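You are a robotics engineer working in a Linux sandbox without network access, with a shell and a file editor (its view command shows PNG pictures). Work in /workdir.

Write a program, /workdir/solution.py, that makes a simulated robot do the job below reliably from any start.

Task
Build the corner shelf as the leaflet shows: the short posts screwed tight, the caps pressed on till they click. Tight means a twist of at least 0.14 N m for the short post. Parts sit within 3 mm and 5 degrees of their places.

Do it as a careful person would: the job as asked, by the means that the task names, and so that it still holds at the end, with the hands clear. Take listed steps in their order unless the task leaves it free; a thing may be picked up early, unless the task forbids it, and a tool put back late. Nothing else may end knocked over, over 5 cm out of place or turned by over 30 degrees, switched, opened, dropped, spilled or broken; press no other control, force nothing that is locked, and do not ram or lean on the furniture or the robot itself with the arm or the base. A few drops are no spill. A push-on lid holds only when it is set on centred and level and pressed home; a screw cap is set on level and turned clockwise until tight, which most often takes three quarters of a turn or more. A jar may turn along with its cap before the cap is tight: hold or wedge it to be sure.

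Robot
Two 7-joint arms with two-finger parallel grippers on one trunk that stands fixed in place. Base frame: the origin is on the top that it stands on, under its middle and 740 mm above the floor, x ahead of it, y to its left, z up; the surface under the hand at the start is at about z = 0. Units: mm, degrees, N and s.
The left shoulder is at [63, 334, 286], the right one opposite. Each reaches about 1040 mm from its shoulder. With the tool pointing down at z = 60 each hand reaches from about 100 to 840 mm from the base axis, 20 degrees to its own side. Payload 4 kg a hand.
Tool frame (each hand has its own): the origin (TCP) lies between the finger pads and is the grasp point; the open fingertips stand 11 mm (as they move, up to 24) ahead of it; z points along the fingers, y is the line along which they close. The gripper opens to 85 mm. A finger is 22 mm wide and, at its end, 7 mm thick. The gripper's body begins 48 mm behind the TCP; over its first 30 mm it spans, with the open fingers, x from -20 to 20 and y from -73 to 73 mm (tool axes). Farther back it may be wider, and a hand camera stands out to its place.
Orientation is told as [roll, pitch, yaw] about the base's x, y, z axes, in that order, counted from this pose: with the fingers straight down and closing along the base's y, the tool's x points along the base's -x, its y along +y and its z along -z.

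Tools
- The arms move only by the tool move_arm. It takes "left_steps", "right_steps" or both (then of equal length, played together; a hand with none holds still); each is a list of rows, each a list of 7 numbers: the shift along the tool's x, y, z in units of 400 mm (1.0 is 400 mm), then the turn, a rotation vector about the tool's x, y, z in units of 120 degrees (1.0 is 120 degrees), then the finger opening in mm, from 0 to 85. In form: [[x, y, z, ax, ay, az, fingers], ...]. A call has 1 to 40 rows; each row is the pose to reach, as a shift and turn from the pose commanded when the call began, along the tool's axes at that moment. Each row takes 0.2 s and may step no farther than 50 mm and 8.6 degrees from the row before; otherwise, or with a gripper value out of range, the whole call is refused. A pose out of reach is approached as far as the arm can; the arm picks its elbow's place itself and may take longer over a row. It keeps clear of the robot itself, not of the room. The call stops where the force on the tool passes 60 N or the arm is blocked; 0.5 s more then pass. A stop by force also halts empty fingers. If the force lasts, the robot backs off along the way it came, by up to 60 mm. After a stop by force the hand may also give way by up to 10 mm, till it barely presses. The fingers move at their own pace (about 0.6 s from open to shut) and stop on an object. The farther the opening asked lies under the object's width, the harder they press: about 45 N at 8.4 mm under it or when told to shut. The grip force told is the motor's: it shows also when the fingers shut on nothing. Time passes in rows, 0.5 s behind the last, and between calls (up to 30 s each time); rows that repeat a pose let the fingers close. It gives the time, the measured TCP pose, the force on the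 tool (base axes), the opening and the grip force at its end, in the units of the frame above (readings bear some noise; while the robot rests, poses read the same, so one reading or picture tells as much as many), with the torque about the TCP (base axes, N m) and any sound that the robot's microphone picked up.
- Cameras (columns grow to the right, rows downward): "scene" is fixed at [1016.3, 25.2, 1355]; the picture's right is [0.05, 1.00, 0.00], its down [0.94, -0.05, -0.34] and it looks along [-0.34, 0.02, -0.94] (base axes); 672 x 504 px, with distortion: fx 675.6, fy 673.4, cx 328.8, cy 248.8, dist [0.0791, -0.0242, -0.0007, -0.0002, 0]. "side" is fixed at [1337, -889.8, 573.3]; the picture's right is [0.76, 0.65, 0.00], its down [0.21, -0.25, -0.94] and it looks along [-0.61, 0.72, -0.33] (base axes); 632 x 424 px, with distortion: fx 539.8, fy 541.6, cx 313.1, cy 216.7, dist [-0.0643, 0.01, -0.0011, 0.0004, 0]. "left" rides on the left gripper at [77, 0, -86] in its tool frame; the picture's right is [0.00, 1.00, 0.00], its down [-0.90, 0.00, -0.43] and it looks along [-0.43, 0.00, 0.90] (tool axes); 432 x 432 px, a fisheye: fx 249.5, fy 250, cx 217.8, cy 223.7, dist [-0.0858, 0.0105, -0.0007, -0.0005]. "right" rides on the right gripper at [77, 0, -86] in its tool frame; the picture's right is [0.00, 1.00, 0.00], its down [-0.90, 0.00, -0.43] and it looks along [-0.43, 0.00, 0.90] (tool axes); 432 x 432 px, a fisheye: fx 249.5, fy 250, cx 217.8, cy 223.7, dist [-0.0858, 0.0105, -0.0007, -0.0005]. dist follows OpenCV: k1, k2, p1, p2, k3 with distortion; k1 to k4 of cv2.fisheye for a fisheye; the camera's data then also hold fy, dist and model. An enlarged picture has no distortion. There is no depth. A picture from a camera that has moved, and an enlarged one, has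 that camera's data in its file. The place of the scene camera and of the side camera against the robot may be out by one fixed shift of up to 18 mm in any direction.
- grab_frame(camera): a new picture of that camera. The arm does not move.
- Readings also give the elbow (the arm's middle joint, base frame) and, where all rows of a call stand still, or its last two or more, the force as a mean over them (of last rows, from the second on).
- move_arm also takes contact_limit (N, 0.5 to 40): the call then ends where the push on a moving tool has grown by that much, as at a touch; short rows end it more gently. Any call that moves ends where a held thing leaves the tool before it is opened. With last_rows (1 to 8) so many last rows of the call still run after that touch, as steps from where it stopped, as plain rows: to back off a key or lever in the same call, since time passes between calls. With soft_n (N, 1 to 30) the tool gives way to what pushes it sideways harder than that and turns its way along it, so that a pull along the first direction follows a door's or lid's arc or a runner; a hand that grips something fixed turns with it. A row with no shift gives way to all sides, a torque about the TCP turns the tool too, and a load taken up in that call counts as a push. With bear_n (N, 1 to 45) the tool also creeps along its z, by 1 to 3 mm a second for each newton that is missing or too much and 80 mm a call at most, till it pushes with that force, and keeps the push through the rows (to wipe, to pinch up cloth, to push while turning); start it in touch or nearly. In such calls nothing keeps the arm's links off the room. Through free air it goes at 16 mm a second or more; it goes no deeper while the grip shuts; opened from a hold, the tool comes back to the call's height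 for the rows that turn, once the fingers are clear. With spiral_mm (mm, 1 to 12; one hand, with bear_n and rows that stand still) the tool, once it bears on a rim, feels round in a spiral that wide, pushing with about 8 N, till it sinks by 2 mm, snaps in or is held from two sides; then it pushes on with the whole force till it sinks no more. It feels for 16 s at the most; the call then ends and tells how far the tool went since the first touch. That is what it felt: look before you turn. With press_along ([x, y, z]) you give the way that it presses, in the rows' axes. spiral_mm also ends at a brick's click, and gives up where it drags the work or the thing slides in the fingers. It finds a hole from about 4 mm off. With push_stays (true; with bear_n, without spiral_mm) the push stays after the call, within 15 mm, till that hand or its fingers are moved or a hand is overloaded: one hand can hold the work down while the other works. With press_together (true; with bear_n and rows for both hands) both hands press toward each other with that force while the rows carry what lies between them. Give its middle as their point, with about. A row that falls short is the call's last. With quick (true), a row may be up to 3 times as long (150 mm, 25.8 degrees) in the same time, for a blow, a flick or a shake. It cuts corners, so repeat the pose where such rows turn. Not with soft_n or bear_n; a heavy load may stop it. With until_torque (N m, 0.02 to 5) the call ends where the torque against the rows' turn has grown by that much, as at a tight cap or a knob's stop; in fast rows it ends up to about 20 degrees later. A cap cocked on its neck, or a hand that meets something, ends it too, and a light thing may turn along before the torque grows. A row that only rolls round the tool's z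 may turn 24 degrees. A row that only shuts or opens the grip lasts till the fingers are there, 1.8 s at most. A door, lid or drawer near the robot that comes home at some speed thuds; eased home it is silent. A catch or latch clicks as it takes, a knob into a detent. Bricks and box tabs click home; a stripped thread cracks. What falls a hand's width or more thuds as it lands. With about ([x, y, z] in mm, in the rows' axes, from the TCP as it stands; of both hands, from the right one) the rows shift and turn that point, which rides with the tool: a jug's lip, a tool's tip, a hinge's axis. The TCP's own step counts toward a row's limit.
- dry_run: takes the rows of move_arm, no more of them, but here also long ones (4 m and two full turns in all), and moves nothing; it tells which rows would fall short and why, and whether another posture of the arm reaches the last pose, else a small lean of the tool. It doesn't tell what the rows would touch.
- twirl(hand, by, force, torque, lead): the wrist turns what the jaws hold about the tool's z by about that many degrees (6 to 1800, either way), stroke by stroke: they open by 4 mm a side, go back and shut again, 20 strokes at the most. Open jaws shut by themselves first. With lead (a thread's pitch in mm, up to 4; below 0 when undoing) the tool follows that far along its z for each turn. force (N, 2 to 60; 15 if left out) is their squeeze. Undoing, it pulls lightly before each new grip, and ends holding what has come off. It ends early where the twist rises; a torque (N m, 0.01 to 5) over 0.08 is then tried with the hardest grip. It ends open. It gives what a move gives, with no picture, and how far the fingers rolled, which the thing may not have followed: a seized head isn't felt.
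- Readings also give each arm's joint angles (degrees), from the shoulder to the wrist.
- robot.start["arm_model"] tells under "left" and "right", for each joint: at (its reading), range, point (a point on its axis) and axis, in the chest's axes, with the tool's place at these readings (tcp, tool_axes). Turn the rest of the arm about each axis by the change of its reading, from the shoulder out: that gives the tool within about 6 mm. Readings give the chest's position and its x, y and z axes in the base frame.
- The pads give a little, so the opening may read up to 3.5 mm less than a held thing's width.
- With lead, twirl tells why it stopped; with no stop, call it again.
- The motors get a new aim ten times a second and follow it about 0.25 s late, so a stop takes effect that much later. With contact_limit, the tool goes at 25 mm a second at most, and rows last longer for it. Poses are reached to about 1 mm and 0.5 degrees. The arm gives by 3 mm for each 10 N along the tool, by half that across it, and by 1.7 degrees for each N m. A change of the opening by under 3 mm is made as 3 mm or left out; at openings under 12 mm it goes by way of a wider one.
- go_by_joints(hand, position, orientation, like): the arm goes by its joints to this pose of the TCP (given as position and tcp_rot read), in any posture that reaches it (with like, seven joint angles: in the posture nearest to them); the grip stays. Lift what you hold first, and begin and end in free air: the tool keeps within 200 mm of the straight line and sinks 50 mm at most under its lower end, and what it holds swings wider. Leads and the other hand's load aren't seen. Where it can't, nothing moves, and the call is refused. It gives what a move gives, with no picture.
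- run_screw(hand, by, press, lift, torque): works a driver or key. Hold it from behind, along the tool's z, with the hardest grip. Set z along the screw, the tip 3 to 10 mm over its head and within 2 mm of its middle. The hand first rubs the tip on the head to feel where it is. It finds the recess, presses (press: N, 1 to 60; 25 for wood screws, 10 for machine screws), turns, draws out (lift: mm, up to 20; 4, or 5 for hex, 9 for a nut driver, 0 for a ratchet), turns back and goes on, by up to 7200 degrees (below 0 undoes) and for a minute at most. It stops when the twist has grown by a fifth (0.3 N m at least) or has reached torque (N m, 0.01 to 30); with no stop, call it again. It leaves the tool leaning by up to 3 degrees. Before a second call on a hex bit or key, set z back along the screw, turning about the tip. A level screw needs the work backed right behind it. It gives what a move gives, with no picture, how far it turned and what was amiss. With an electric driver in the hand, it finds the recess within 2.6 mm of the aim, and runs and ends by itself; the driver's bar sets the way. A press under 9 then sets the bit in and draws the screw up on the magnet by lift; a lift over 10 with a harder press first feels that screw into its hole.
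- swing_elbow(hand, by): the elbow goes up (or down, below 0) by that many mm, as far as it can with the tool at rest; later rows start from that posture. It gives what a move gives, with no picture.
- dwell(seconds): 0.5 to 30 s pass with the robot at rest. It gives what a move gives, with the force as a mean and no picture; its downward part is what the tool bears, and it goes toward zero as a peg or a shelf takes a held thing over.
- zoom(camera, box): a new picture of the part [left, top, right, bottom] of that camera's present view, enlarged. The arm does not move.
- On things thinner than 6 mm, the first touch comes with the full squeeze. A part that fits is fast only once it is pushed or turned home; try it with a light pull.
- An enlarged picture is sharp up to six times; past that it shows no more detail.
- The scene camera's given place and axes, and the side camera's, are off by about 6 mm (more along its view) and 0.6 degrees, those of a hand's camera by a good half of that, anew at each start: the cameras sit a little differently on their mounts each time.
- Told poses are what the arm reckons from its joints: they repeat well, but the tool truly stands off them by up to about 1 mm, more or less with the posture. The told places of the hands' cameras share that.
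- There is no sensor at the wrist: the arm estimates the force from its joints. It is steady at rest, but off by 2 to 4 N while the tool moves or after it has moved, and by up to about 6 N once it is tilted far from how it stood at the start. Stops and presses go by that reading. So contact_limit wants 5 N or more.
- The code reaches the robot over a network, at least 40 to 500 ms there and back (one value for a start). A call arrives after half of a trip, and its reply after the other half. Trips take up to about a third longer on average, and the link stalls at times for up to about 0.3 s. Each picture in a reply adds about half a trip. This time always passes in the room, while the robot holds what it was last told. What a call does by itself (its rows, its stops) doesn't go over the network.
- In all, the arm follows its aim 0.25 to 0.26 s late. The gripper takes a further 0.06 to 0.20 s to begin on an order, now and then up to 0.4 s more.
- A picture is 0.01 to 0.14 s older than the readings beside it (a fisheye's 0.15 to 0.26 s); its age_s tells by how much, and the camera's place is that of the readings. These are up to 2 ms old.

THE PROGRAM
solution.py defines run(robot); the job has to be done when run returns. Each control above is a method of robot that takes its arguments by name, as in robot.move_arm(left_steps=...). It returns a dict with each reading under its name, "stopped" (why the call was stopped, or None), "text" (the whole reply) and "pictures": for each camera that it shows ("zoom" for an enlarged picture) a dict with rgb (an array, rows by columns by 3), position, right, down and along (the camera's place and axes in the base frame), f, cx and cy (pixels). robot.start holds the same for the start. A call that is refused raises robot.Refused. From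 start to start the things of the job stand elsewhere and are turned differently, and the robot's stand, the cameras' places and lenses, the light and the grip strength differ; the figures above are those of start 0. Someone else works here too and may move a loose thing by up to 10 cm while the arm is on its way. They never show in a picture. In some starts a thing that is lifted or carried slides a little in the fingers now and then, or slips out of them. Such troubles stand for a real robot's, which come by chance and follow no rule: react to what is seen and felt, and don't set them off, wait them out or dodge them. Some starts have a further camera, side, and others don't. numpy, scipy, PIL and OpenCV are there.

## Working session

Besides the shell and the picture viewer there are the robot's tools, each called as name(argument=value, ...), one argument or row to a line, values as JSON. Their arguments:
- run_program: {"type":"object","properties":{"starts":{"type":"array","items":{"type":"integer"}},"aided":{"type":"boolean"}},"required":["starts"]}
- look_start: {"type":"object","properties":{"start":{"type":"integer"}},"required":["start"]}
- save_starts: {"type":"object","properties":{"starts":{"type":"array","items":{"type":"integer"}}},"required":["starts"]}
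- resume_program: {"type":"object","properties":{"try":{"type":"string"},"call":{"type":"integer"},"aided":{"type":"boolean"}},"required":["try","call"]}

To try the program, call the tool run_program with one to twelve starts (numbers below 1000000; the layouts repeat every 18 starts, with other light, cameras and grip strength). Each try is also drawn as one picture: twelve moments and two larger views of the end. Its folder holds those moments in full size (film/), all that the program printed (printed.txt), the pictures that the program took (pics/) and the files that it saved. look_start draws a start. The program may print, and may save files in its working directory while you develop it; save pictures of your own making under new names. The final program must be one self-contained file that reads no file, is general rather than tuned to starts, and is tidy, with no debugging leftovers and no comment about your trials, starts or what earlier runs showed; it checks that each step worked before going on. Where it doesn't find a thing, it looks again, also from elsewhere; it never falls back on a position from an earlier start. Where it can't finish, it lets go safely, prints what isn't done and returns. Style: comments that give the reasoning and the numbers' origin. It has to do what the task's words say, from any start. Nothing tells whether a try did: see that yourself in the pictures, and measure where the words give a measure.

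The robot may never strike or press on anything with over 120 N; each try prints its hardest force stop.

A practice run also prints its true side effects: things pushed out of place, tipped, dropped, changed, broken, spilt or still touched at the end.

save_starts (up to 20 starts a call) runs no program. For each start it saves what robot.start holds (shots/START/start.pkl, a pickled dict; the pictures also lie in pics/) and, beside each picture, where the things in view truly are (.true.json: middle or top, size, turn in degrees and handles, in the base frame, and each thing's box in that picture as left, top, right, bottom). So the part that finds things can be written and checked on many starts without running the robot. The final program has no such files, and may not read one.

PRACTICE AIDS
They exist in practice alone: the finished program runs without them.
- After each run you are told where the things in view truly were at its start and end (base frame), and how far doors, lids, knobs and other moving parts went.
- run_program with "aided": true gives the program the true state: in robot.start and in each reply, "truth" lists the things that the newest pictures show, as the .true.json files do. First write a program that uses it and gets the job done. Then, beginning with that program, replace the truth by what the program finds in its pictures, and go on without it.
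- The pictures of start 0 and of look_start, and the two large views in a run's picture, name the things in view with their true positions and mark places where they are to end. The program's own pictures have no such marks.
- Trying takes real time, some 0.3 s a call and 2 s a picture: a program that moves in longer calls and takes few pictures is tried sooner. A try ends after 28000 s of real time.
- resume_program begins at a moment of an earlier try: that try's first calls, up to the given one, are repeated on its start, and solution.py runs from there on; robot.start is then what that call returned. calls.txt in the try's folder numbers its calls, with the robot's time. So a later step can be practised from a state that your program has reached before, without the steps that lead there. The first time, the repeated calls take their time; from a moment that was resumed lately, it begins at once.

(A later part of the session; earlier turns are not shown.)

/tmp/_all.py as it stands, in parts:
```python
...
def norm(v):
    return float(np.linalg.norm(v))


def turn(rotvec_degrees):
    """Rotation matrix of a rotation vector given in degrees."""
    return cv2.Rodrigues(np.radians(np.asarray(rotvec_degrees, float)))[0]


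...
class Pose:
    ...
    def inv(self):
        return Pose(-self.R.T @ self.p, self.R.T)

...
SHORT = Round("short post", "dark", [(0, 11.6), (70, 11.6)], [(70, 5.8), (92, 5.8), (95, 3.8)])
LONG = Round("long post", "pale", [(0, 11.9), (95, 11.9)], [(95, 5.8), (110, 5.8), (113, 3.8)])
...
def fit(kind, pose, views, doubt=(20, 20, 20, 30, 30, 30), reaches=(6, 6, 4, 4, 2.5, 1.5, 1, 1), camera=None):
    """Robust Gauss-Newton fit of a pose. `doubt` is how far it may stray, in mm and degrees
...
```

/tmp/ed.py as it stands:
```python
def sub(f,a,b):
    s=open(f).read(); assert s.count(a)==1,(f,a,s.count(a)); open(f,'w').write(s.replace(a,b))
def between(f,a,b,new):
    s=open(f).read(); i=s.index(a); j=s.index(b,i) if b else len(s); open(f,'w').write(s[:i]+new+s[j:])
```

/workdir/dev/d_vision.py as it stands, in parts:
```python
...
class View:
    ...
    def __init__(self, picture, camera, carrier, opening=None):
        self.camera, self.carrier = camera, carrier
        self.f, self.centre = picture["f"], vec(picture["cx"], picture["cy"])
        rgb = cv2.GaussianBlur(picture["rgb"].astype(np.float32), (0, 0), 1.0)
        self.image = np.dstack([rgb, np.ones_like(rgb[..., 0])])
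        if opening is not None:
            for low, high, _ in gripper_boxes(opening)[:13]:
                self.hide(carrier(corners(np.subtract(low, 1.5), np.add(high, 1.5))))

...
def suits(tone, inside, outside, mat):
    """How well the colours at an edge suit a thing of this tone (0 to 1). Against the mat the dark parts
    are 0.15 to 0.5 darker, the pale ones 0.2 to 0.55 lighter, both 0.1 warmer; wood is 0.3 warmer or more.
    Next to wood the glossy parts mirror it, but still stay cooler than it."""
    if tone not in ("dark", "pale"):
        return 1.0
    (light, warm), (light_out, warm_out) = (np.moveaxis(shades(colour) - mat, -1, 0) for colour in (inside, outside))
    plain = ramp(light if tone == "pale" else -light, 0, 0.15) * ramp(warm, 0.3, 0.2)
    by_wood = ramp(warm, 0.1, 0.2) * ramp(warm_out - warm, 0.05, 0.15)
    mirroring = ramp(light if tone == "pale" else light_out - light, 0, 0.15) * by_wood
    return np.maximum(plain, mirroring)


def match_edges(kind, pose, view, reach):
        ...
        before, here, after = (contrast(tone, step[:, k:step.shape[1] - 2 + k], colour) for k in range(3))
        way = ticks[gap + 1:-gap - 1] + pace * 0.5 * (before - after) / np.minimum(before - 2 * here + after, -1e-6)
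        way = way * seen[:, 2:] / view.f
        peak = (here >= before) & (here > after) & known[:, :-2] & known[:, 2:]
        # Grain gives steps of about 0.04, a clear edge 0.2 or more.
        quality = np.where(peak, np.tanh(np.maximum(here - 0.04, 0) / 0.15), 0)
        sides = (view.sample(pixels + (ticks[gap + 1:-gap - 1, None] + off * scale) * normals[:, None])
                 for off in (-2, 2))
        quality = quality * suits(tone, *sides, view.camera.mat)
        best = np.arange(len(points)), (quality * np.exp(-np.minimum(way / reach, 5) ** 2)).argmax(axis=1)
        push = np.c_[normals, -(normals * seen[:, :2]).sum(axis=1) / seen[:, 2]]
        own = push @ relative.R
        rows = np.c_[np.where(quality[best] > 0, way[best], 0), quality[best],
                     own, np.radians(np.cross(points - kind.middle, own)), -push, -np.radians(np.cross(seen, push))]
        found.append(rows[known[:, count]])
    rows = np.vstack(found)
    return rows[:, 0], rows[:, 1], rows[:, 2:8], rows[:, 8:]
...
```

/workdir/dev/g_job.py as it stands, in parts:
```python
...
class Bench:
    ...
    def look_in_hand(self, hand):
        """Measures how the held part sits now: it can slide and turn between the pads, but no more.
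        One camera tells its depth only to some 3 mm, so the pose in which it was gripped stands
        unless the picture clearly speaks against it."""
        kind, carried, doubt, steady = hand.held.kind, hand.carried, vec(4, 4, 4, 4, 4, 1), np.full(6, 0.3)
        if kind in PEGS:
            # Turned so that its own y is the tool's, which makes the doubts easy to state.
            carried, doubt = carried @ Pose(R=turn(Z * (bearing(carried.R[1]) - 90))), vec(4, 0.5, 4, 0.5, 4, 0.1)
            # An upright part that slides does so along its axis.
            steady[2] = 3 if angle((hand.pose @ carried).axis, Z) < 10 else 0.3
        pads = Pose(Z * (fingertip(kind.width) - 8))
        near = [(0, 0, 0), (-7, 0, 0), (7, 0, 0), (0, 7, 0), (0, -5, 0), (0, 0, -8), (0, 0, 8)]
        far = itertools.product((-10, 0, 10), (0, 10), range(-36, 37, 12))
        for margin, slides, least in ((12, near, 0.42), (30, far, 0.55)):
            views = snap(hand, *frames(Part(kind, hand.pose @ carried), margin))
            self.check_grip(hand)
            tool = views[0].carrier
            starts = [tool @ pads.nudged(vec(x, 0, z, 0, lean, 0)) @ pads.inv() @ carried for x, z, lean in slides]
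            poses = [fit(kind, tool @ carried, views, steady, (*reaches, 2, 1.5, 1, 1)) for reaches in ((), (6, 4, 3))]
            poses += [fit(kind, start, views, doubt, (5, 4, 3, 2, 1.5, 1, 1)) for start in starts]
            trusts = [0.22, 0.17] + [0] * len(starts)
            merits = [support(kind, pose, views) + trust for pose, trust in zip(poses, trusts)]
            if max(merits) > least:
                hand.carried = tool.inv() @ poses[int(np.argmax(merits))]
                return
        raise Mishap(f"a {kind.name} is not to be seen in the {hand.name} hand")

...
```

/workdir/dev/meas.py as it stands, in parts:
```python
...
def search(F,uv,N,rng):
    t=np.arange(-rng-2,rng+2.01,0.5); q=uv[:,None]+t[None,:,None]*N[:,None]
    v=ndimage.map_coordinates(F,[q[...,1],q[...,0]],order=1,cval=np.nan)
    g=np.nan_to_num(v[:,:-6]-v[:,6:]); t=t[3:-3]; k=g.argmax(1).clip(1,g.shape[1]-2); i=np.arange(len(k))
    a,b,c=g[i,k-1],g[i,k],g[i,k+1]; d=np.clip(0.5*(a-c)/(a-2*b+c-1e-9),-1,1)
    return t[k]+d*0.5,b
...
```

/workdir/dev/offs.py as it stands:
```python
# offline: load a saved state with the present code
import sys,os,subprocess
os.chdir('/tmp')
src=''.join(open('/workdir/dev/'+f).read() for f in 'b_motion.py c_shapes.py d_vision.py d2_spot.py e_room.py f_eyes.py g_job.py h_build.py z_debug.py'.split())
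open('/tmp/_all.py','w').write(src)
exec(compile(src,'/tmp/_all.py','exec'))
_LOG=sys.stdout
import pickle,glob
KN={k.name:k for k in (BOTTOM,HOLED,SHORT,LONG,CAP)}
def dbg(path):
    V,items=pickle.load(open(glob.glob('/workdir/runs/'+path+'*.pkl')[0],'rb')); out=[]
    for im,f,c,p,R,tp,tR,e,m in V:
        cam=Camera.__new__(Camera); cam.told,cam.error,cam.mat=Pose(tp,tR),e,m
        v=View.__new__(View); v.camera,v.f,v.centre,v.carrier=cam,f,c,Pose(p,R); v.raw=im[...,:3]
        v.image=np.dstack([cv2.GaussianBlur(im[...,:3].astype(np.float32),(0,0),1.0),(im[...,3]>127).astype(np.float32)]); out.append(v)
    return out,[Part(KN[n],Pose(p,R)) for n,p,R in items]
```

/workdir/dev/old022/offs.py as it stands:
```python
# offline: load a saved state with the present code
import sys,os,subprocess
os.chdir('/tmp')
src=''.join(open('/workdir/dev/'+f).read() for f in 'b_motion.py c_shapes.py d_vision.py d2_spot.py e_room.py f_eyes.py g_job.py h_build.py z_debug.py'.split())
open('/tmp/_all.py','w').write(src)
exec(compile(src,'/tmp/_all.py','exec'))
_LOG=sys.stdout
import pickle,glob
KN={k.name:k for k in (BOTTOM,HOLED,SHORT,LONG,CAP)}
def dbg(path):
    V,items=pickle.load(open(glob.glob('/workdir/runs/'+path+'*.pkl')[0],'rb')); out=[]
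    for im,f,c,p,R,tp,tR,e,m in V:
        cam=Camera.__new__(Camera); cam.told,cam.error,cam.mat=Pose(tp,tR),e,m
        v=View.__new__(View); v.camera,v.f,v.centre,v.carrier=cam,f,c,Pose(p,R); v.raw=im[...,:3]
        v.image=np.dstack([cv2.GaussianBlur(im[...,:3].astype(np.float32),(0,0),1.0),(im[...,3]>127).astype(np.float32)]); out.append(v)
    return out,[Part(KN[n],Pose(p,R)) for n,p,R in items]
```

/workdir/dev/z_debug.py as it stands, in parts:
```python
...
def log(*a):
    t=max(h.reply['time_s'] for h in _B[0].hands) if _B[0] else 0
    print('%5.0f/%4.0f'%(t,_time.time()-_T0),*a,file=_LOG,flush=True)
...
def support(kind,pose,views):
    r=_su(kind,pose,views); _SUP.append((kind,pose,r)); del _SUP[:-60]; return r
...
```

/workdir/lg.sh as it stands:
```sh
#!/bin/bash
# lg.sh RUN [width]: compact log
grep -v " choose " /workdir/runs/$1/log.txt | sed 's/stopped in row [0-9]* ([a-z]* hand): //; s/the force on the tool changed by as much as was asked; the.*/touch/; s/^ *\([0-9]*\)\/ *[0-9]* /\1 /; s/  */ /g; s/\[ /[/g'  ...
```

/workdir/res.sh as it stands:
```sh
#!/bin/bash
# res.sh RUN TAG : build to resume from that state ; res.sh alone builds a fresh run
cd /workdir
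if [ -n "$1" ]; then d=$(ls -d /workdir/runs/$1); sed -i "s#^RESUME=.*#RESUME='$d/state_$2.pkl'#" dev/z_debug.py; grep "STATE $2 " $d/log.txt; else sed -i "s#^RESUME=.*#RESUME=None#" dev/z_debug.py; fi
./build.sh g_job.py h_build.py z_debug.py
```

```bash
cd /workdir && ./lg.sh 030_start209 200 | sed -n 1,14p | cut -c1-230; cat > /tmp/a4.py <<'E'
exec(open('/workdir/dev/offs.py').read())
import re
out=[]
for run in sorted(glob.glob('/workdir/runs/02[5-9]*')):
    for l in open(run+'/log.txt'):
        m=re.search(r'look_in_hand \[(\w+)\] => (None st (\S+).*TRUE-([ls])|RAISED).*#(\d+)',l)
        if not m or (m.group(3) and float(m.group(3))>0.5): continue
        n=int(m.group(5)); views,parts=dbg(run.split('/')[-1]+'/dbg/%03d'%n); v=views[-1] if m.group(3) else views[-2]
        p=min((p for p in parts if p.kind in (SHORT,LONG)),key=lambda p:norm(p.middle-v.carrier.p))
        mat=v.camera.mat.copy(); r=[]
        s0=suits
        for d in (0,0.2,0.4,None):
            if d is None: suits=lambda *a:1.0
            else: v.camera.mat=mat+(-d if p.kind is LONG else d,0)
            pose=fit(p.kind,p.pose,[v],np.full(6,0.5),(2,1.5,1,1))
            wrong=max(support(p.kind,fit(p.kind,v.carrier@Pose((x,0,z),turn(Y*a))@v.carrier.inv()@p.pose,[v],np.full(6,0.3),(2,1.5,1,1)),[v]) for x,z,a in ((6,0,0),(-6,0,0),(0,0,12),(0,0,-12)))
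            r.append('%.2f/%.2f'%(support(p.kind,pose,[v]),wrong))
        suits=s0
        print(run.split('/')[-1],n,p.kind.name[:1],m.group(3),*r)
E
python3 /tmp/a4.py
```

```text
729 STATE c323 call 323
729 === WORK 3 short post
743 inspect [[535.2 -327.8 14.9], 25] => [S[532.6 -324.4 26.1] t90 b-7] #1 (15s)
761 approach [right, S[533.4 -324.1 26.1] t90 b-7, P[532.8 -324.4 43. ] lean37 cam173, 37.20] => None s0.6 TRUE-s [0.6 -0.9 0.9] t90 y82.0 #2 (16s)
764 take [right P[532.4 -325.5 44.2] lean37 cam172 -> P[404. 113.6 85.1] lean53 cam-30 open 37/37] => None (23.1, array([-6.7, 65.3, -14. , 51.5, 6.4, 100.7, 168.5])) (21s)
776 look_in_hand [right] => None st 0.79 0.81 wide 0.87 | t0->0 shift [-0. -0.1 0.1] | TRUE-s [1.2 0.1 -0.7] t0 y-44.0 #3 (3s)
784 feel -46.0 went -30.5 True
785 sound_out [right, short post, P[402.6 113.4 80.5] lean53 cam-30] => 0.53 peg s0.89[387.7 121.9 31.9]TRUE-s [0.3 -0.9 100.1] t0 y-44.0 (15s)
790 feel -18.0 went -6.9 True
807 play right {'bear_n': 8, 'spiral_mm': 4} 5 goal [403.1 113.3 89.5] at [403.1 116.1 89.5] F [-0.5 -4. 9. ] w 23.1 T [0.4 3. -1. ] stop: | the right tool went since the first touch: [-0.3, 2.9, -0.1
815 play right {'bear_n': 8, 'spiral_mm': 7} 5 goal [403.1 113.3 89.5] at [402.5 111.1 89.9] F [1.3 -0.4 2.3] w 23.1 T [0.2 0.6 -1.6] stop: it sank and bears again, or is held from two sides; the com 
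818 let_go [right] => None (4s)
818 set_on [short post] => None (152s)
830 approach [right, S[387.9 120. 84.9] t0 b0, P[387.7 121.9 108.5] lean0 cam-30, 37.20] => None s0.7 TRUE-s [2.1 0. 0.1] t0 y-45.0 #4 (10s)
025_start0 36 s 0.34 0.72/0.41 0.72/0.41 0.72/0.41 0.72/0.43
025_start12 45 l 0.49 0.50/0.06 0.52/0.10 0.52/0.12 0.78/0.19
025_start13 25 s 0.40 0.42/0.15 0.45/0.15 0.45/0.15 0.77/0.35
025_start14 49 l 0.44 0.45/0.07 0.46/0.08 0.47/0.09 0.80/0.14
025_start16 47 l 0.45 0.45/0.03 0.72/0.14 0.73/0.17 0.89/0.27
025_start17 13 s 0.43 0.43/0.32 0.43/0.32 0.43/0.32 0.45/0.38
025_start17 42 l 0.41 0.44/0.10 0.46/0.10 0.46/0.10 0.82/0.16
025_start6 38 l None 0.19/0.09 0.32/0.11 0.32/0.11 0.80/0.31
025_start6 45 l 0.23 0.23/0.09 0.36/0.10 0.36/0.10 0.78/0.35
026_start101 26 s 0.48 0.62/0.16 0.62/0.20 0.62/0.21 0.79/0.23
026_start102 44 l 0.48 0.49/0.06 0.49/0.06 0.50/0.10 0.81/0.14
026_start103 25 s 0.39 0.45/0.23 0.54/0.23 0.54/0.23 0.77/0.35
026_start108 29 s 0.36 0.39/0.11 0.39/0.11 0.39/0.11 0.74/0.42
027_start101 21 s 0.49 0.76/0.18 0.76/0.18 0.76/0.18 0.90/0.18
027_start101 58 l 0.50 0.48/0.08 0.48/0.09 0.49/0.10 0.57/0.14
027_start101 62 l 0.39 0.39/0.07 0.39/0.07 0.40/0.07 0.72/0.13
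027_start101 66 l 0.43 0.43/0.12 0.48/0.13 0.50/0.13 0.58/0.15
027_start104 40 l 0.47 0.48/0.20 0.52/0.21 0.53/0.21 0.87/0.25
027_start202 29 s 0.39 0.43/0.27 0.43/0.27 0.43/0.27 0.59/0.36
027_start203 47 l 0.33 0.38/0.14 0.38/0.16 0.39/0.17 0.44/0.23
027_start203 51 l None 0.16/0.06 0.21/0.08 0.21/0.08 0.61/0.22
027_start203 58 l 0.45 0.48/0.06 0.54/0.06 0.53/0.06 0.78/0.14
027_start204 36 l 0.34 0.35/0.12 0.64/0.13 0.66/0.15 0.71/0.19
027_start204 40 l 0.30 0.30/0.07 0.41/0.07 0.41/0.07 0.86/0.38
027_start207 43 l 0.49 0.49/0.03 0.49/0.04 0.51/0.07 0.77/0.13
027_start208 41 l 0.35 0.35/0.06 0.39/0.06 0.40/0.06 0.77/0.14
027_start208 45 l 0.49 0.50/0.08 0.76/0.09 0.78/0.10 0.89/0.17
027_start209 30 s 0.42 0.78/0.38 0.78/0.38 0.78/0.38 0.79/0.39
027_start210 63 l 0.48 0.49/0.06 0.49/0.07 0.51/0.08 0.81/0.15
027_start211 25 s 0.38 0.40/0.17 0.41/0.17 0.41/0.17 0.68/0.39
027_start211 45 l 0.49 0.52/0.16 0.52/0.17 0.52/0.15 0.88/0.33
029_start203 8 l 0.32 0.32/0.08 0.41/0.12 0.40/0.11 0.49/0.17
029_start203 12 l None 0.15/0.02 0.24/0.04 0.25/0.04 0.62/0.16
029_start203 19 l 0.46 0.46/0.07 0.49/0.07 0.51/0.08 0.77/0.16
029_start203 26 l 0.38 0.39/0.19 0.41/0.21 0.41/0.21 0.58/0.32
```

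```bash
cd /workdir && cat > /tmp/e3.py <<'E'
exec(open('/tmp/ed.py').read())
import os; os.chdir('/workdir/dev')
sub('d_vision.py','self.camera, self.carrier = camera, carrier','self.camera, self.carrier, self.mat = camera, carrier, camera.mat')
sub('d_vision.py','view.camera.mat)','view.mat)')
sub('d2_spot.py','view.camera.mat)','view.mat)')
sub('d_vision.py','''    if tone not in ("dark", "pale"):''','''    if tone not in ("dark", "pale") or mat is None:''')
sub('g_job.py','''            tool = views[0].carrier
''','''            if kind is LONG:
                # In the hand's shadow it takes on the colour of the wood below, so edges of any colour count.
                views[0].mat, least = None, least + 0.1
            tool = views[0].carrier
''')
sub('offs.py','v.raw=im[...,:3]','v.raw=im[...,:3]; v.mat=m')
E
python3 /tmp/e3.py; grep -n "\.mat" dev/[b-h]*.py; ./res.sh; python3 -c "import ast;ast.parse(open('/workdir/solution.py').read())"
```

```text
dev/d2_spot.py:53:        strength = np.tanh(np.maximum(strength - 0.03, 0) / 0.2) * known * suits(tone, *sides, view.mat)
dev/d_vision.py:47:        self.mat = None     # how the board's grey-blue mat looks to this camera
dev/d_vision.py:74:        self.camera, self.carrier, self.mat = camera, carrier, camera.mat
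dev/d_vision.py:182:        quality = quality * suits(tone, *sides, view.mat)
dev/g_job.py:94:        self.scene.mat = mat_shades(base, [self.overview(base(corners((*BOARD[0], 0), (*BOARD[1], 0))))])
dev/g_job.py:116:        hand.camera.mat = mat_shades(pose, views)
dev/g_job.py:342:                views[0].mat, least = None, least + 0.1
```

run_program(
  starts=[300,301,302,303,304,305,306,307,308,309,310,311],
  aided=true,
)

```text
start 300: the program ran to its end; ended at 1924 s after 1009 calls; force stops 0; side effects: none; picture: runs/031_start300/film.png
truly, at the start (base frame, mm): holed tier middle [400.0, -240.0, 53.0], turned 90.0 degrees; holed tier middle [400.0, 270.0, 53.0], turned 90.0 degrees; long post middle [550.0, 220.0, 72.0], turned 90.0 degrees; long post middle [550.0, 285.0, 72.0], turned 90.0 degrees; long post middle [550.0, 350.0, 72.0], turned 90.0 degrees; short post middle [404.0, -110.0, 27.0], turned 112.0 degrees; post cap middle [628.0, 241.0, 9.0], turned -75.0 degrees; short post middle [632.0, -341.0, 15.0], turned 60.0 degrees; post cap middle [532.0, -186.0, 24.0], turned -141.0 degrees; short post middle [581.0, -93.0, 27.0], turned -56.0 degrees; post cap middle [446.0, -132.0, 24.0], turned 2.0 degrees; studded bottom tier middle [400.0, 15.0, 32.0], turned 90.0 degrees; corner shelf kit board middle [445.0, 15.0, 20.0], turned 90.0 degrees; corner shelf leaflet middle [160.0, 15.0, 133.0], turned 90.0 degrees
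truly, at the end (base frame, mm): holed tier middle [400.0, 15.0, 219.0], turned 90.0 degrees; holed tier middle [401.0, 15.0, 115.0], turned 90.0 degrees; long post middle [456.0, -44.0, 168.0], turned 69.0 degrees; long post middle [341.0, -44.0, 168.0], turned 48.0 degrees; long post middle [341.0, 71.0, 168.0], turned 50.0 degrees; short post middle [341.0, 71.0, 80.0], turned 91.0 degrees; post cap middle [456.0, -44.0, 225.0], turned -148.0 degrees; short post middle [341.0, -44.0, 80.0], turned -17.0 degrees; post cap middle [341.0, -44.0, 225.0], turned -74.0 degrees; short post middle [456.0, -44.0, 80.0], turned -104.0 degrees; post cap middle [341.0, 71.0, 225.0], turned -100.0 degrees; seat cover middle [239.0, 619.0, 58.0], its own corners [[368.0, 736.0, 59.0], [120.0, 741.0, 59.0], [113.0, 508.0, 59.0], [361.0, 504.0, 59.0]], 100% lying open; stool seat board middle [240.0, 620.0, 49.0], turned 180.0 degrees
truly, parts that move: first panel cam turns from 0 (shut) to 170 (open) degrees: -0 at the start, -0 to -0 on the way, -0 at the end

start 301: the program ran to its end; ended at 1590 s after 901 calls; force stops 0; side effects: none; picture: runs/031_start301/film.png
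truly, at the start (base frame, mm): holed tier middle [450.0, -190.0, 53.0], turned 90.0 degrees; holed tier middle [450.0, 320.0, 53.0], turned 90.0 degrees; long post middle [600.0, 270.0, 72.0], turned 90.0 degrees; long post middle [600.0, 335.0, 72.0], turned 90.0 degrees; long post middle [600.0, 400.0, 72.0], turned 90.0 degrees; short post middle [535.0, -322.0, 27.0], turned -158.0 degrees; post cap middle [683.0, -130.0, 9.0], turned -172.0 degrees; short post middle [635.0, 30.0, 27.0], turned 81.0 degrees; post cap middle [638.0, -254.0, 24.0], turned 24.0 degrees; short post middle [590.0, -363.0, 12.0], turned 15.0 degrees; post cap middle [574.0, -164.0, 24.0], turned 29.0 degrees; studded bottom tier middle [450.0, 65.0, 32.0], turned 90.0 degrees; corner shelf kit board middle [495.0, 65.0, 20.0], turned 90.0 degrees; corner shelf leaflet middle [185.0, 45.0, 133.0], turned 88.0 degrees
truly, at the end (base frame, mm): holed tier middle [449.0, 66.0, 219.0], turned 90.0 degrees; holed tier middle [448.0, 65.0, 115.0], turned 90.0 degrees; long post middle [389.0, 121.0, 168.0], turned 69.0 degrees; long post middle [505.0, 7.0, 168.0], turned 45.0 degrees; long post middle [390.0, 6.0, 168.0], turned 46.0 degrees; short post middle [390.0, 121.0, 80.0], turned 46.0 degrees; post cap middle [389.0, 121.0, 225.0], turned 45.0 degrees; short post middle [390.0, 6.0, 80.0], turned 30.0 degrees; post cap middle [505.0, 7.0, 225.0], turned 52.0 degrees; short post middle [505.0, 6.0, 80.0], turned -74.0 degrees; post cap middle [390.0, 6.0, 225.0], turned 79.0 degrees; seat cover middle [289.0, 669.0, 58.0], its own corners [[418.0, 786.0, 59.0], [170.0, 791.0, 59.0], [163.0, 558.0, 59.0], [411.0, 554.0, 59.0]], 100% lying open; stool seat board middle [290.0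, 670.0, 49.0], turned 180.0 degrees
truly, parts that move: island right top drawer slides from 0 (shut) to 351 (open) mm: 0 at the start, 0 to 0 on the way, 0 at the end

start 302: the program ran to its end; ended at 1593 s after 783 calls; force stops 0; side effects: none; picture: runs/031_start302/film.png
truly, at the start (base frame, mm): holed tier middle [450.0, -190.0, 53.0], turned 90.0 degrees; holed tier middle [450.0, 320.0, 53.0], turned 90.0 degrees; long post middle [600.0, 270.0, 72.0], turned 90.0 degrees; long post middle [600.0, 335.0, 72.0], turned 90.0 degrees; long post middle [600.0, 400.0, 72.0], turned 90.0 degrees; short post middle [641.0, -307.0, 27.0], turned 149.0 degrees; post cap middle [685.0, -191.0, 9.0], turned 24.0 degrees; short post middle [576.0, -166.0, 27.0], turned 48.0 degrees; post cap middle [569.0, 165.0, 24.0], turned 7.0 degrees; short post middle [550.0, -321.0, 27.0], turned 113.0 degrees; post cap middle [616.0, 174.0, 24.0], turned 81.0 degrees; studded bottom tier middle [450.0, 65.0, 32.0], turned 90.0 degrees; corner shelf kit board middle [495.0, 65.0, 20.0], turned 90.0 degrees; corner shelf leaflet middle [168.0, 21.0, 133.0], turned 89.0 degrees
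truly, at the end (base frame, mm): holed tier middle [449.0, 64.0, 219.0], turned 90.0 degrees; holed tier middle [450.0, 65.0, 115.0], turned 90.0 degrees; long post middle [390.0, 120.0, 168.0], turned 55.0 degrees; long post middle [505.0, 5.0, 168.0], turned 48.0 degrees; long post middle [390.0, 5.0, 168.0], turned 50.0 degrees; short post middle [390.0, 5.0, 80.0], turned -14.0 degrees; post cap middle [390.0, 120.0, 225.0], turned -126.0 degrees; short post middle [505.0, 6.0, 80.0], turned -133.0 degrees; post cap middle [390.0, 5.0, 225.0], turned -82.0 degrees; short post middle [390.0, 120.0, 80.0], turned -23.0 degrees; post cap middle [505.0, 5.0, 225.0], turned 146.0 degrees; seat cover middle [288.0, 669.0, 58.0], its own corners [[418.0, 786.0, 59.0], [170.0, 791.0, 59.0], [163.0, 559.0, 59.0], [411.0, 554.0, 59.0]], 100% lying open; stool seat board middle [290.0, 670.0, 49.0], turned 180.0 degrees
truly, parts that move: island right top drawer slides from 0 (shut) to 351 (open) mm: 0 at the start, 0 to 0 on the way, 0 at the end

start 303: the program ran to its end; ended at 1720 s after 907 calls; force stops 0; side effects: none; picture: runs/031_start303/film.png
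truly, at the start (base frame, mm): holed tier middle [450.0, -190.0, 53.0], turned 90.0 degrees; holed tier middle [450.0, 320.0, 53.0], turned 90.0 degrees; long post middle [600.0, 270.0, 72.0], turned 90.0 degrees; long post middle [600.0, 335.0, 72.0], turned 90.0 degrees; long post middle [600.0, 400.0, 72.0], turned 90.0 degrees; short post middle [565.0, -267.0, 27.0], turned 47.0 degrees; post cap middle [579.0, 20.0, 24.0], turned 166.0 degrees; short post middle [568.0, -381.0, 12.0], turned -87.0 degrees; post cap middle [697.0, 53.0, 9.0], turned -101.0 degrees; short post middle [629.0, -139.0, 27.0], turned -129.0 degrees; post cap middle [641.0, 152.0, 24.0], turned 6.0 degrees; corner shelf leaflet middle [195.0, 55.0, 133.0], turned 89.0 degrees; studded bottom tier middle [450.0, 65.0, 32.0], turned 90.0 degrees; corner shelf kit board middle [495.0, 65.0, 20.0], turned 90.0 degrees
truly, at the end (base frame, mm): holed tier middle [451.0, 64.0, 219.0], turned 90.0 degrees; holed tier middle [452.0, 63.0, 115.0], turned 90.0 degrees; long post middle [392.0, 121.0, 168.0], turned 59.0 degrees; long post middle [507.0, 5.0, 168.0], turned 49.0 degrees; long post middle [392.0, 5.0, 168.0], turned 51.0 degrees; short post middle [392.0, 120.0, 80.0], turned -76.0 degrees; post cap middle [507.0, 5.0, 225.0], turned -91.0 degrees; short post middle [392.0, 5.0, 80.0], turned 166.0 degrees; post cap middle [392.0, 121.0, 225.0], turned -13.0 degrees; short post middle [507.0, 5.0, 80.0], turned -104.0 degrees; post cap middle [392.0, 5.0, 225.0], turned 35.0 degrees; seat cover middle [289.0, 669.0, 58.0], its own corners [[418.0, 786.0, 59.0], [170.0, 791.0, 59.0], [163.0, 558.0, 59.0], [411.0, 554.0, 59.0]], 100% lying open; stool seat board middle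 [290.0, 670.0, 49.0], turned 180.0 degrees
truly, parts that move: island right top drawer slides from 0 (shut) to 351 (open) mm: 0 at the start, 0 to 0 on the way, 0 at the end

start 304: the program ran to its end; ended at 1528 s after 835 calls; force stops 0; side effects: none; picture: runs/031_start304/film.png
truly, at the start (base frame, mm): holed tier middle [450.0, -190.0, 53.0], turned 90.0 degrees; holed tier middle [450.0, 320.0, 53.0], turned 90.0 degrees; long post middle [600.0, 270.0, 72.0], turned 90.0 degrees; long post middle [600.0, 335.0, 72.0], turned 90.0 degrees; long post middle [600.0, 400.0, 72.0], turned 90.0 degrees; short post middle [640.0, -58.0, 27.0], turned -119.0 degrees; post cap middle [548.0, -104.0, 24.0], turned 96.0 degrees; short post middle [564.0, 32.0, 27.0], turned 155.0 degrees; post cap middle [498.0, -123.0, 24.0], turned 64.0 degrees; short post middle [694.0, 77.0, 12.0], turned -24.0 degrees; post cap middle [484.0, 428.0, 24.0], turned 40.0 degrees; studded bottom tier middle [450.0, 65.0, 32.0], turned 90.0 degrees; corner shelf leaflet middle [190.0, 53.0, 133.0], turned 89.0 degrees; corner shelf kit board middle [495.0, 65.0, 20.0], turned 90.0 degrees
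truly, at the end (base frame, mm): holed tier middle [449.0, 65.0, 219.0], turned 90.0 degrees; holed tier middle [449.0, 66.0, 115.0], turned 90.0 degrees; long post middle [505.0, 7.0, 168.0], turned 54.0 degrees; long post middle [390.0, 6.0, 168.0], turned 55.0 degrees; long post middle [389.0, 121.0, 168.0], turned 46.0 degrees; short post middle [390.0, 7.0, 80.0], turned -29.0 degrees; post cap middle [505.0, 7.0, 225.0], turned -167.0 degrees; short post middle [390.0, 122.0, 80.0], turned -134.0 degrees; post cap middle [390.0, 6.0, 225.0], turned 111.0 degrees; short post middle [505.0, 7.0, 80.0], turned -14.0 degrees; post cap middle [389.0, 121.0, 225.0], turned -50.0 degrees; seat cover middle [289.0, 669.0, 58.0], its own corners [[418.0, 786.0, 59.0], [170.0, 791.0, 59.0], [163.0, 558.0, 59.0], [411.0, 554.0, 59.0]], 100% lying open; stool seat board middle [290.0, 670.0, 49.0], turned 180.0 degrees
truly, parts that move: island right top drawer slides from 0 (shut) to 351 (open) mm: 0 at the start, 0 to 0 on the way, 0 at the end

start 305: the program ran to its end; ended at 1531 s after 833 calls; force stops 0; side effects: none; picture: runs/031_start305/film.png
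truly, at the start (base frame, mm): holed tier middle [450.0, -190.0, 53.0], turned 90.0 degrees; holed tier middle [450.0, 320.0, 53.0], turned 90.0 degrees; long post middle [600.0, 270.0, 72.0], turned 90.0 degrees; long post middle [600.0, 335.0, 72.0], turned 90.0 degrees; long post middle [600.0, 400.0, 72.0], turned 90.0 degrees; short post middle [582.0, 18.0, 27.0], turned -168.0 degrees; post cap middle [545.0, -132.0, 24.0], turned 6.0 degrees; short post middle [685.0, -319.0, 15.0], turned -55.0 degrees; post cap middle [576.0, -69.0, 24.0], turned 124.0 degrees; short post middle [646.0, -31.0, 27.0], turned 131.0 degrees; post cap middle [548.0, 426.0, 24.0], turned 163.0 degrees; studded bottom tier middle [450.0, 65.0, 32.0], turned 90.0 degrees; corner shelf kit board middle [495.0, 65.0, 20.0], turned 90.0 degrees; corner shelf leaflet middle [200.0, 62.0, 133.0], turned 91.0 degrees
truly, at the end (base frame, mm): holed tier middle [449.0, 66.0, 219.0], turned 90.0 degrees; holed tier middle [449.0, 66.0, 115.0], turned 90.0 degrees; long post middle [505.0, 7.0, 168.0], turned 58.0 degrees; long post middle [390.0, 7.0, 168.0], turned 48.0 degrees; long post middle [389.0, 122.0, 168.0], turned 48.0 degrees; short post middle [390.0, 122.0, 80.0], turned 15.0 degrees; post cap middle [389.0, 122.0, 225.0], turned 15.0 degrees; short post middle [390.0, 7.0, 80.0], turned -45.0 degrees; post cap middle [505.0, 7.0, 225.0], turned 145.0 degrees; short post middle [505.0, 7.0, 80.0], turned -105.0 degrees; post cap middle [390.0, 7.0, 225.0], turned 59.0 degrees; seat cover middle [288.0, 669.0, 58.0], its own corners [[418.0, 786.0, 59.0], [170.0, 791.0, 59.0], [163.0, 559.0, 59.0], [411.0, 554.0, 59.0]], 100% lying open; stool seat board middle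 [290.0, 670.0, 49.0], turned 180.0 degrees
truly, parts that move: island right top drawer slides from 0 (shut) to 351 (open) mm: 0 at the start, 0 to 0 on the way, 0 at the end

start 306: the program ran to its end; ended at 1749 s after 932 calls; force stops 0; side effects: none; picture: runs/031_start306/film.png
truly, at the start (base frame, mm): holed tier middle [450.0, -190.0, 53.0], turned 90.0 degrees; holed tier middle [450.0, 320.0, 53.0], turned 90.0 degrees; long post middle [600.0, 270.0, 72.0], turned 90.0 degrees; long post middle [600.0, 335.0, 72.0], turned 90.0 degrees; long post middle [600.0, 400.0, 72.0], turned 90.0 degrees; short post middle [465.0, -302.0, 27.0], turned 127.0 degrees; post cap middle [628.0, 197.0, 24.0], turned -46.0 degrees; short post middle [533.0, -339.0, 27.0], turned -96.0 degrees; post cap middle [566.0, 90.0, 24.0], turned 53.0 degrees; short post middle [659.0, -60.0, 27.0], turned 14.0 degrees; post cap middle [474.0, 190.0, 24.0], turned 154.0 degrees; seat cover middle [288.0, 669.0, 58.0], its own corners [[418.0, 786.0, 59.0], [170.0, 791.0, 59.0], [163.0, 559.0, 59.0], [411.0, 554.0, 59.0]], 100% lying open; stool seat board middle [290.0, 670.0, 49.0], turned 180.0 degrees; studded bottom tier middle [450.0, 65.0, 32.0], turned 90.0 degrees
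truly, at the end (base frame, mm): holed tier middle [450.0, 66.0, 219.0], turned 90.0 degrees; holed tier middle [451.0, 66.0, 115.0], turned 90.0 degrees; long post middle [391.0, 122.0, 168.0], turned 68.0 degrees; long post middle [506.0, 7.0, 168.0], turned 56.0 degrees; long post middle [391.0, 6.0, 168.0], turned 43.0 degrees; short post middle [391.0, 122.0, 80.0], turned -45.0 degrees; post cap middle [391.0, 6.0, 225.0], turned 147.0 degrees; short post middle [391.0, 7.0, 80.0], turned 45.0 degrees; post cap middle [506.0, 7.0, 225.0], turned 80.0 degrees; short post middle [506.0, 7.0, 80.0], turned 63.0 degrees; post cap middle [391.0, 122.0, 225.0], turned -105.0 degrees; seat cover middle [288.0, 669.0, 58.0], its own corners [[418.0, 786.0, 59.0], [170.0, 791.0, 59.0], [163.0, 559.0, 59.0], [411.0, 554.0, 59.0]], 100% lying open; stool seat board middle [290.0, 670.0, 49.0], turned 180.0 degrees
truly, parts that move: island right top drawer slides from 0 (shut) to 351 (open) mm: 0 at the start, 0 to 0 on the way, 0 at the end

start 307: the program ran to its end; ended at 1562 s after 814 calls; force stops 0; side effects: none; picture: runs/031_start307/film.png
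truly, at the start (base frame, mm): holed tier middle [450.0, -190.0, 53.0], turned 90.0 degrees; holed tier middle [450.0, 320.0, 53.0], turned 90.0 degrees; long post middle [600.0, 270.0, 72.0], turned 90.0 degrees; long post middle [600.0, 335.0, 72.0], turned 90.0 degrees; long post middle [600.0, 400.0, 72.0], turned 90.0 degrees; short post middle [585.0, -126.0, 27.0], turned 118.0 degrees; post cap middle [479.0, 201.0, 24.0], turned -60.0 degrees; short post middle [650.0, -136.0, 27.0], turned 171.0 degrees; post cap middle [674.0, -55.0, 9.0], turned -153.0 degrees; short post middle [484.0, -326.0, 27.0], turned 88.0 degrees; post cap middle [491.0, -123.0, 24.0], turned 125.0 degrees; studded bottom tier middle [450.0, 65.0, 32.0], turned 90.0 degrees; corner shelf kit board middle [495.0, 65.0, 20.0], turned 90.0 degrees; corner shelf leaflet middle [183.0, 60.0, 133.0], turned 90.0 degrees
truly, at the end (base frame, mm): holed tier middle [449.0, 65.0, 219.0], turned 90.0 degrees; holed tier middle [450.0, 64.0, 115.0], turned 90.0 degrees; long post middle [390.0, 121.0, 168.0], turned 61.0 degrees; long post middle [504.0, 5.0, 168.0], turned 51.0 degrees; long post middle [390.0, 6.0, 168.0], turned 52.0 degrees; short post middle [390.0, 6.0, 80.0], turned -46.0 degrees; post cap middle [504.0, 5.0, 225.0], turned -104.0 degrees; short post middle [505.0, 5.0, 80.0], turned -45.0 degrees; post cap middle [390.0, 121.0, 225.0], turned 29.0 degrees; short post middle [390.0, 121.0, 80.0], turned -72.0 degrees; post cap middle [390.0, 6.0, 225.0], turned 165.0 degrees; seat cover middle [289.0, 669.0, 58.0], its own corners [[418.0, 786.0, 59.0], [170.0, 791.0, 59.0], [163.0, 558.0, 59.0], [411.0, 554.0, 59.0]], 100% lying open; stool seat board middle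 [290.0, 670.0, 49.0], turned 180.0 degrees
truly, parts that move: island right top drawer slides from 0 (shut) to 351 (open) mm: 0 at the start, 0 to 0 on the way, 0 at the end

start 308: the program ran to its end; ended at 1500 s after 845 calls; force stops 0; side effects: none; picture: runs/031_start308/film.png
truly, at the start (base frame, mm): holed tier middle [450.0, -190.0, 53.0], turned 90.0 degrees; holed tier middle [450.0, 320.0, 53.0], turned 90.0 degrees; long post middle [600.0, 270.0, 72.0], turned 90.0 degrees; long post middle [600.0, 335.0, 72.0], turned 90.0 degrees; long post middle [600.0, 400.0, 72.0], turned 90.0 degrees; short post middle [692.0, -137.0, 15.0], turned -43.0 degrees; post cap middle [609.0, 212.0, 24.0], turned 17.0 degrees; short post middle [538.0, -51.0, 27.0], turned 163.0 degrees; post cap middle [479.0, -64.0, 24.0], turned 116.0 degrees; short post middle [599.0, -332.0, 27.0], turned 98.0 degrees; post cap middle [515.0, 178.0, 24.0], turned 90.0 degrees; seat cover middle [289.0, 669.0, 58.0], its own corners [[418.0, 786.0, 59.0], [170.0, 791.0, 59.0], [163.0, 558.0, 59.0], [411.0, 554.0, 59.0]], 100% lying open; studded bottom tier middle [450.0, 65.0, 32.0], turned 90.0 degrees; stool seat board middle [290.0, 670.0, 49.0], turned 180.0 degrees; corner shelf kit board middle [495.0, 65.0, 20.0], turned 90.0 degrees; cordless stapler middle [322.0, 940.0, 67.0], turned -177.0 degrees
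truly, at the end (base frame, mm): holed tier middle [450.0, 64.0, 219.0], turned 90.0 degrees; holed tier middle [450.0, 64.0, 115.0], turned 90.0 degrees; long post middle [391.0, 120.0, 168.0], turned 59.0 degrees; long post middle [505.0, 4.0, 168.0], turned 56.0 degrees; long post middle [390.0, 5.0, 168.0], turned 49.0 degrees; short post middle [391.0, 121.0, 80.0], turned -49.0 degrees; post cap middle [391.0, 120.0, 225.0], turned -1.0 degrees; short post middle [505.0, 5.0, 80.0], turned -45.0 degrees; post cap middle [505.0, 4.0, 225.0], turned 104.0 degrees; short post middle [390.0, 6.0, 80.0], turned -25.0 degrees; post cap middle [390.0, 5.0, 225.0], turned -137.0 degrees; seat cover middle [289.0, 669.0, 58.0], its own corners [[418.0, 786.0, 59.0], [170.0, 791.0, 59.0], [163.0, 558.0, 59.0], [411.0, 554.0, 59.0]], 100% lying open; stool seat board middle [290.0, 670.0, 49.0], turned 180.0 degrees
truly, parts that move: cordless stapler trigger slides from 0 (shut) to 7 (open) mm: -0 at the start, -0 to -0 on the way, -0 at the end; cordless stapler pack release tab turns from 0 (shut) to 10 (open) degrees: -0 at the start, -0 to -0 on the way, -0 at the end; first panel cam turns from 0 (shut) to 170 (open) degrees: -0 at the start, -0 to -0 on the way, -0 at the end

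start 309: the program ran to its end; ended at 1821 s after 874 calls; force stops 0; side effects: none; picture: runs/031_start309/film.png
truly, at the start (base frame, mm): holed tier middle [450.0, -190.0, 53.0], turned 90.0 degrees; holed tier middle [450.0, 320.0, 53.0], turned 90.0 degrees; long post middle [600.0, 270.0, 72.0], turned 90.0 degrees; long post middle [600.0, 335.0, 72.0], turned 90.0 degrees; long post middle [600.0, 400.0, 72.0], turned 90.0 degrees; short post middle [594.0, 53.0, 27.0], turned -137.0 degrees; post cap middle [682.0, 86.0, 9.0], turned 13.0 degrees; short post middle [520.0, -325.0, 27.0], turned -135.0 degrees; post cap middle [675.0, 329.0, 9.0], turned 130.0 degrees; short post middle [624.0, -363.0, 18.0], turned -59.0 degrees; post cap middle [524.0, 414.0, 24.0], turned -75.0 degrees; corner shelf leaflet middle [184.0, 53.0, 133.0], turned 92.0 degrees; studded bottom tier middle [450.0, 65.0, 32.0], turned 90.0 degrees; corner shelf kit board middle [495.0, 65.0, 20.0], turned 90.0 degrees; seat cover middle [289.0, 669.0, 58.0], its own corners [[418.0, 786.0, 59.0], [170.0, 791.0, 59.0], [163.0, 558.0, 59.0], [411.0, 554.0, 59.0]], 100% lying open; stool seat board middle [290.0, 670.0, 49.0], turned 180.0 degrees
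truly, at the end (base frame, mm): holed tier middle [451.0, 64.0, 219.0], turned 90.0 degrees; holed tier middle [451.0, 64.0, 115.0], turned 90.0 degrees; long post middle [506.0, 5.0, 168.0], turned 61.0 degrees; long post middle [391.0, 5.0, 168.0], turned 49.0 degrees; long post middle [391.0, 120.0, 168.0], turned 48.0 degrees; short post middle [506.0, 6.0, 80.0], turned -59.0 degrees; post cap middle [391.0, 120.0, 225.0], turned -1.0 degrees; short post middle [391.0, 6.0, 80.0], turned -14.0 degrees; post cap middle [391.0, 5.0, 225.0], turned 148.0 degrees; short post middle [391.0, 121.0, 80.0], turned 117.0 degrees; post cap middle [506.0, 5.0, 225.0], turned -33.0 degrees; seat cover middle [289.0, 669.0, 58.0], its own corners [[418.0, 786.0, 59.0], [170.0, 791.0, 59.0], [163.0, 558.0, 59.0], [411.0, 554.0, 59.0]], 100% lying open; stool seat board middle [290.0, 670.0, 49.0], turned 180.0 degrees
truly, parts that move: first panel cam turns from 0 (shut) to 170 (open) degrees: -0 at the start, -0 to -0 on the way, -0 at the end; island right top drawer slides from 0 (shut) to 351 (open) mm: 0 at the start, 0 to 0 on the way, 0 at the end

start 310: the program ran to its end; ended at 1895 s after 1063 calls; force stops 0; side effects: none; picture: runs/031_start310/film.png
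truly, at the start (base frame, mm): holed tier middle [450.0, -240.0, 53.0], turned 90.0 degrees; holed tier middle [450.0, 270.0, 53.0], turned 90.0 degrees; long post middle [600.0, 220.0, 72.0], turned 90.0 degrees; long post middle [600.0, 285.0, 72.0], turned 90.0 degrees; long post middle [600.0, 350.0, 72.0], turned 90.0 degrees; short post middle [604.0, -380.0, 27.0], turned 80.0 degrees; post cap middle [614.0, 136.0, 24.0], turned -147.0 degrees; short post middle [593.0, -105.0, 27.0], turned -161.0 degrees; post cap middle [547.0, 231.0, 24.0], turned 103.0 degrees; short post middle [529.0, -107.0, 27.0], turned 100.0 degrees; post cap middle [683.0, 384.0, 9.0], turned -121.0 degrees; studded bottom tier middle [450.0, 15.0, 32.0], turned 90.0 degrees; corner shelf leaflet middle [172.0, 1.0, 133.0], turned 86.0 degrees; corner shelf kit board middle [495.0, 15.0, 20.0], turned 90.0 degrees; seat cover middle [288.0, 619.0, 58.0], its own corners [[418.0, 736.0, 59.0], [170.0, 741.0, 59.0], [163.0, 509.0, 59.0], [411.0, 504.0, 59.0]], 100% lying open; stool seat board middle [290.0, 620.0, 49.0], turned 180.0 degrees
truly, at the end (base frame, mm): holed tier middle [451.0, 15.0, 115.0], turned 90.0 degrees; holed tier middle [451.0, 15.0, 219.0], turned 90.0 degrees; long post middle [391.0, 71.0, 168.0], turned 69.0 degrees; long post middle [506.0, -45.0, 168.0], turned 45.0 degrees; long post middle [391.0, -44.0, 168.0], turned 50.0 degrees; short post middle [391.0, -44.0, 80.0], turned -109.0 degrees; post cap middle [391.0, 71.0, 225.0], turned -163.0 degrees; short post middle [506.0, -44.0, 80.0], turned -73.0 degrees; post cap middle [391.0, -44.0, 225.0], turned -60.0 degrees; short post middle [391.0, 71.0, 80.0], turned -99.0 degrees; post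 cap middle [506.0, -45.0, 225.0], turned 169.0 degrees; seat cover middle [288.0, 619.0, 58.0], its own corners [[418.0, 736.0, 59.0], [170.0, 741.0, 59.0], [163.0, 509.0, 59.0], [411.0, 504.0, 59.0]], 100% lying open; stool seat board middle [290.0, 620.0, 49.0], turned 180.0 degrees
truly, parts that move: island right top drawer slides from 0 (shut) to 351 (open) mm: 0 at the start, 0 to 0 on the way, 0 at the end

start 311: the program ran to its end; ended at 1546 s after 803 calls; force stops 0; side effects: none; picture: runs/031_start311/film.png
truly, at the start (base frame, mm): holed tier middle [400.0, -240.0, 53.0], turned 90.0 degrees; holed tier middle [400.0, 270.0, 53.0], turned 90.0 degrees; long post middle [550.0, 220.0, 72.0], turned 90.0 degrees; long post middle [550.0, 285.0, 72.0], turned 90.0 degrees; long post middle [550.0, 350.0, 72.0], turned 90.0 degrees; short post middle [631.0, -235.0, 12.0], turned -86.0 degrees; post cap middle [582.0, 101.0, 24.0], turned 149.0 degrees; short post middle [532.0, -205.0, 27.0], turned -31.0 degrees; post cap middle [562.0, -96.0, 24.0], turned -22.0 degrees; short post middle [633.0, -44.0, 12.0], turned 105.0 degrees; post cap middle [488.0, -146.0, 24.0], turned -67.0 degrees; studded bottom tier middle [400.0, 15.0, 32.0], turned 90.0 degrees; corner shelf kit board middle [445.0, 15.0, 20.0], turned 90.0 degrees; corner shelf leaflet middle [160.0, 15.0, 133.0], turned 90.0 degrees
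truly, at the end (base frame, mm): holed tier middle [400.0, 15.0, 219.0], turned 90.0 degrees; holed tier middle [401.0, 14.0, 115.0], turned 90.0 degrees; long post middle [341.0, 71.0, 168.0], turned 75.0 degrees; long post middle [456.0, -44.0, 168.0], turned 54.0 degrees; long post middle [341.0, -44.0, 168.0], turned 50.0 degrees; short post middle [341.0, 71.0, 80.0], turned -74.0 degrees; post cap middle [341.0, -44.0, 225.0], turned -62.0 degrees; short post middle [456.0, -44.0, 80.0], turned -105.0 degrees; post cap middle [456.0, -44.0, 225.0], turned 12.0 degrees; short post middle [341.0, -44.0, 80.0], turned 45.0 degrees; post cap middle [341.0, 71.0, 225.0], turned -150.0 degrees; seat cover middle [238.0, 619.0, 58.0], its own corners [[368.0, 736.0, 59.0], [120.0, 741.0, 59.0], [113.0, 509.0, 59.0], [361.0, 504.0, 59.0]], 100% lying open; stool seat board middle [240.0, 620.0, 49.0], turned 180.0 degrees
truly, parts that move: island right top drawer slides from 0 (shut) to 351 (open) mm: 0 at the start, 0 to 0 on the way, 0 at the end
```

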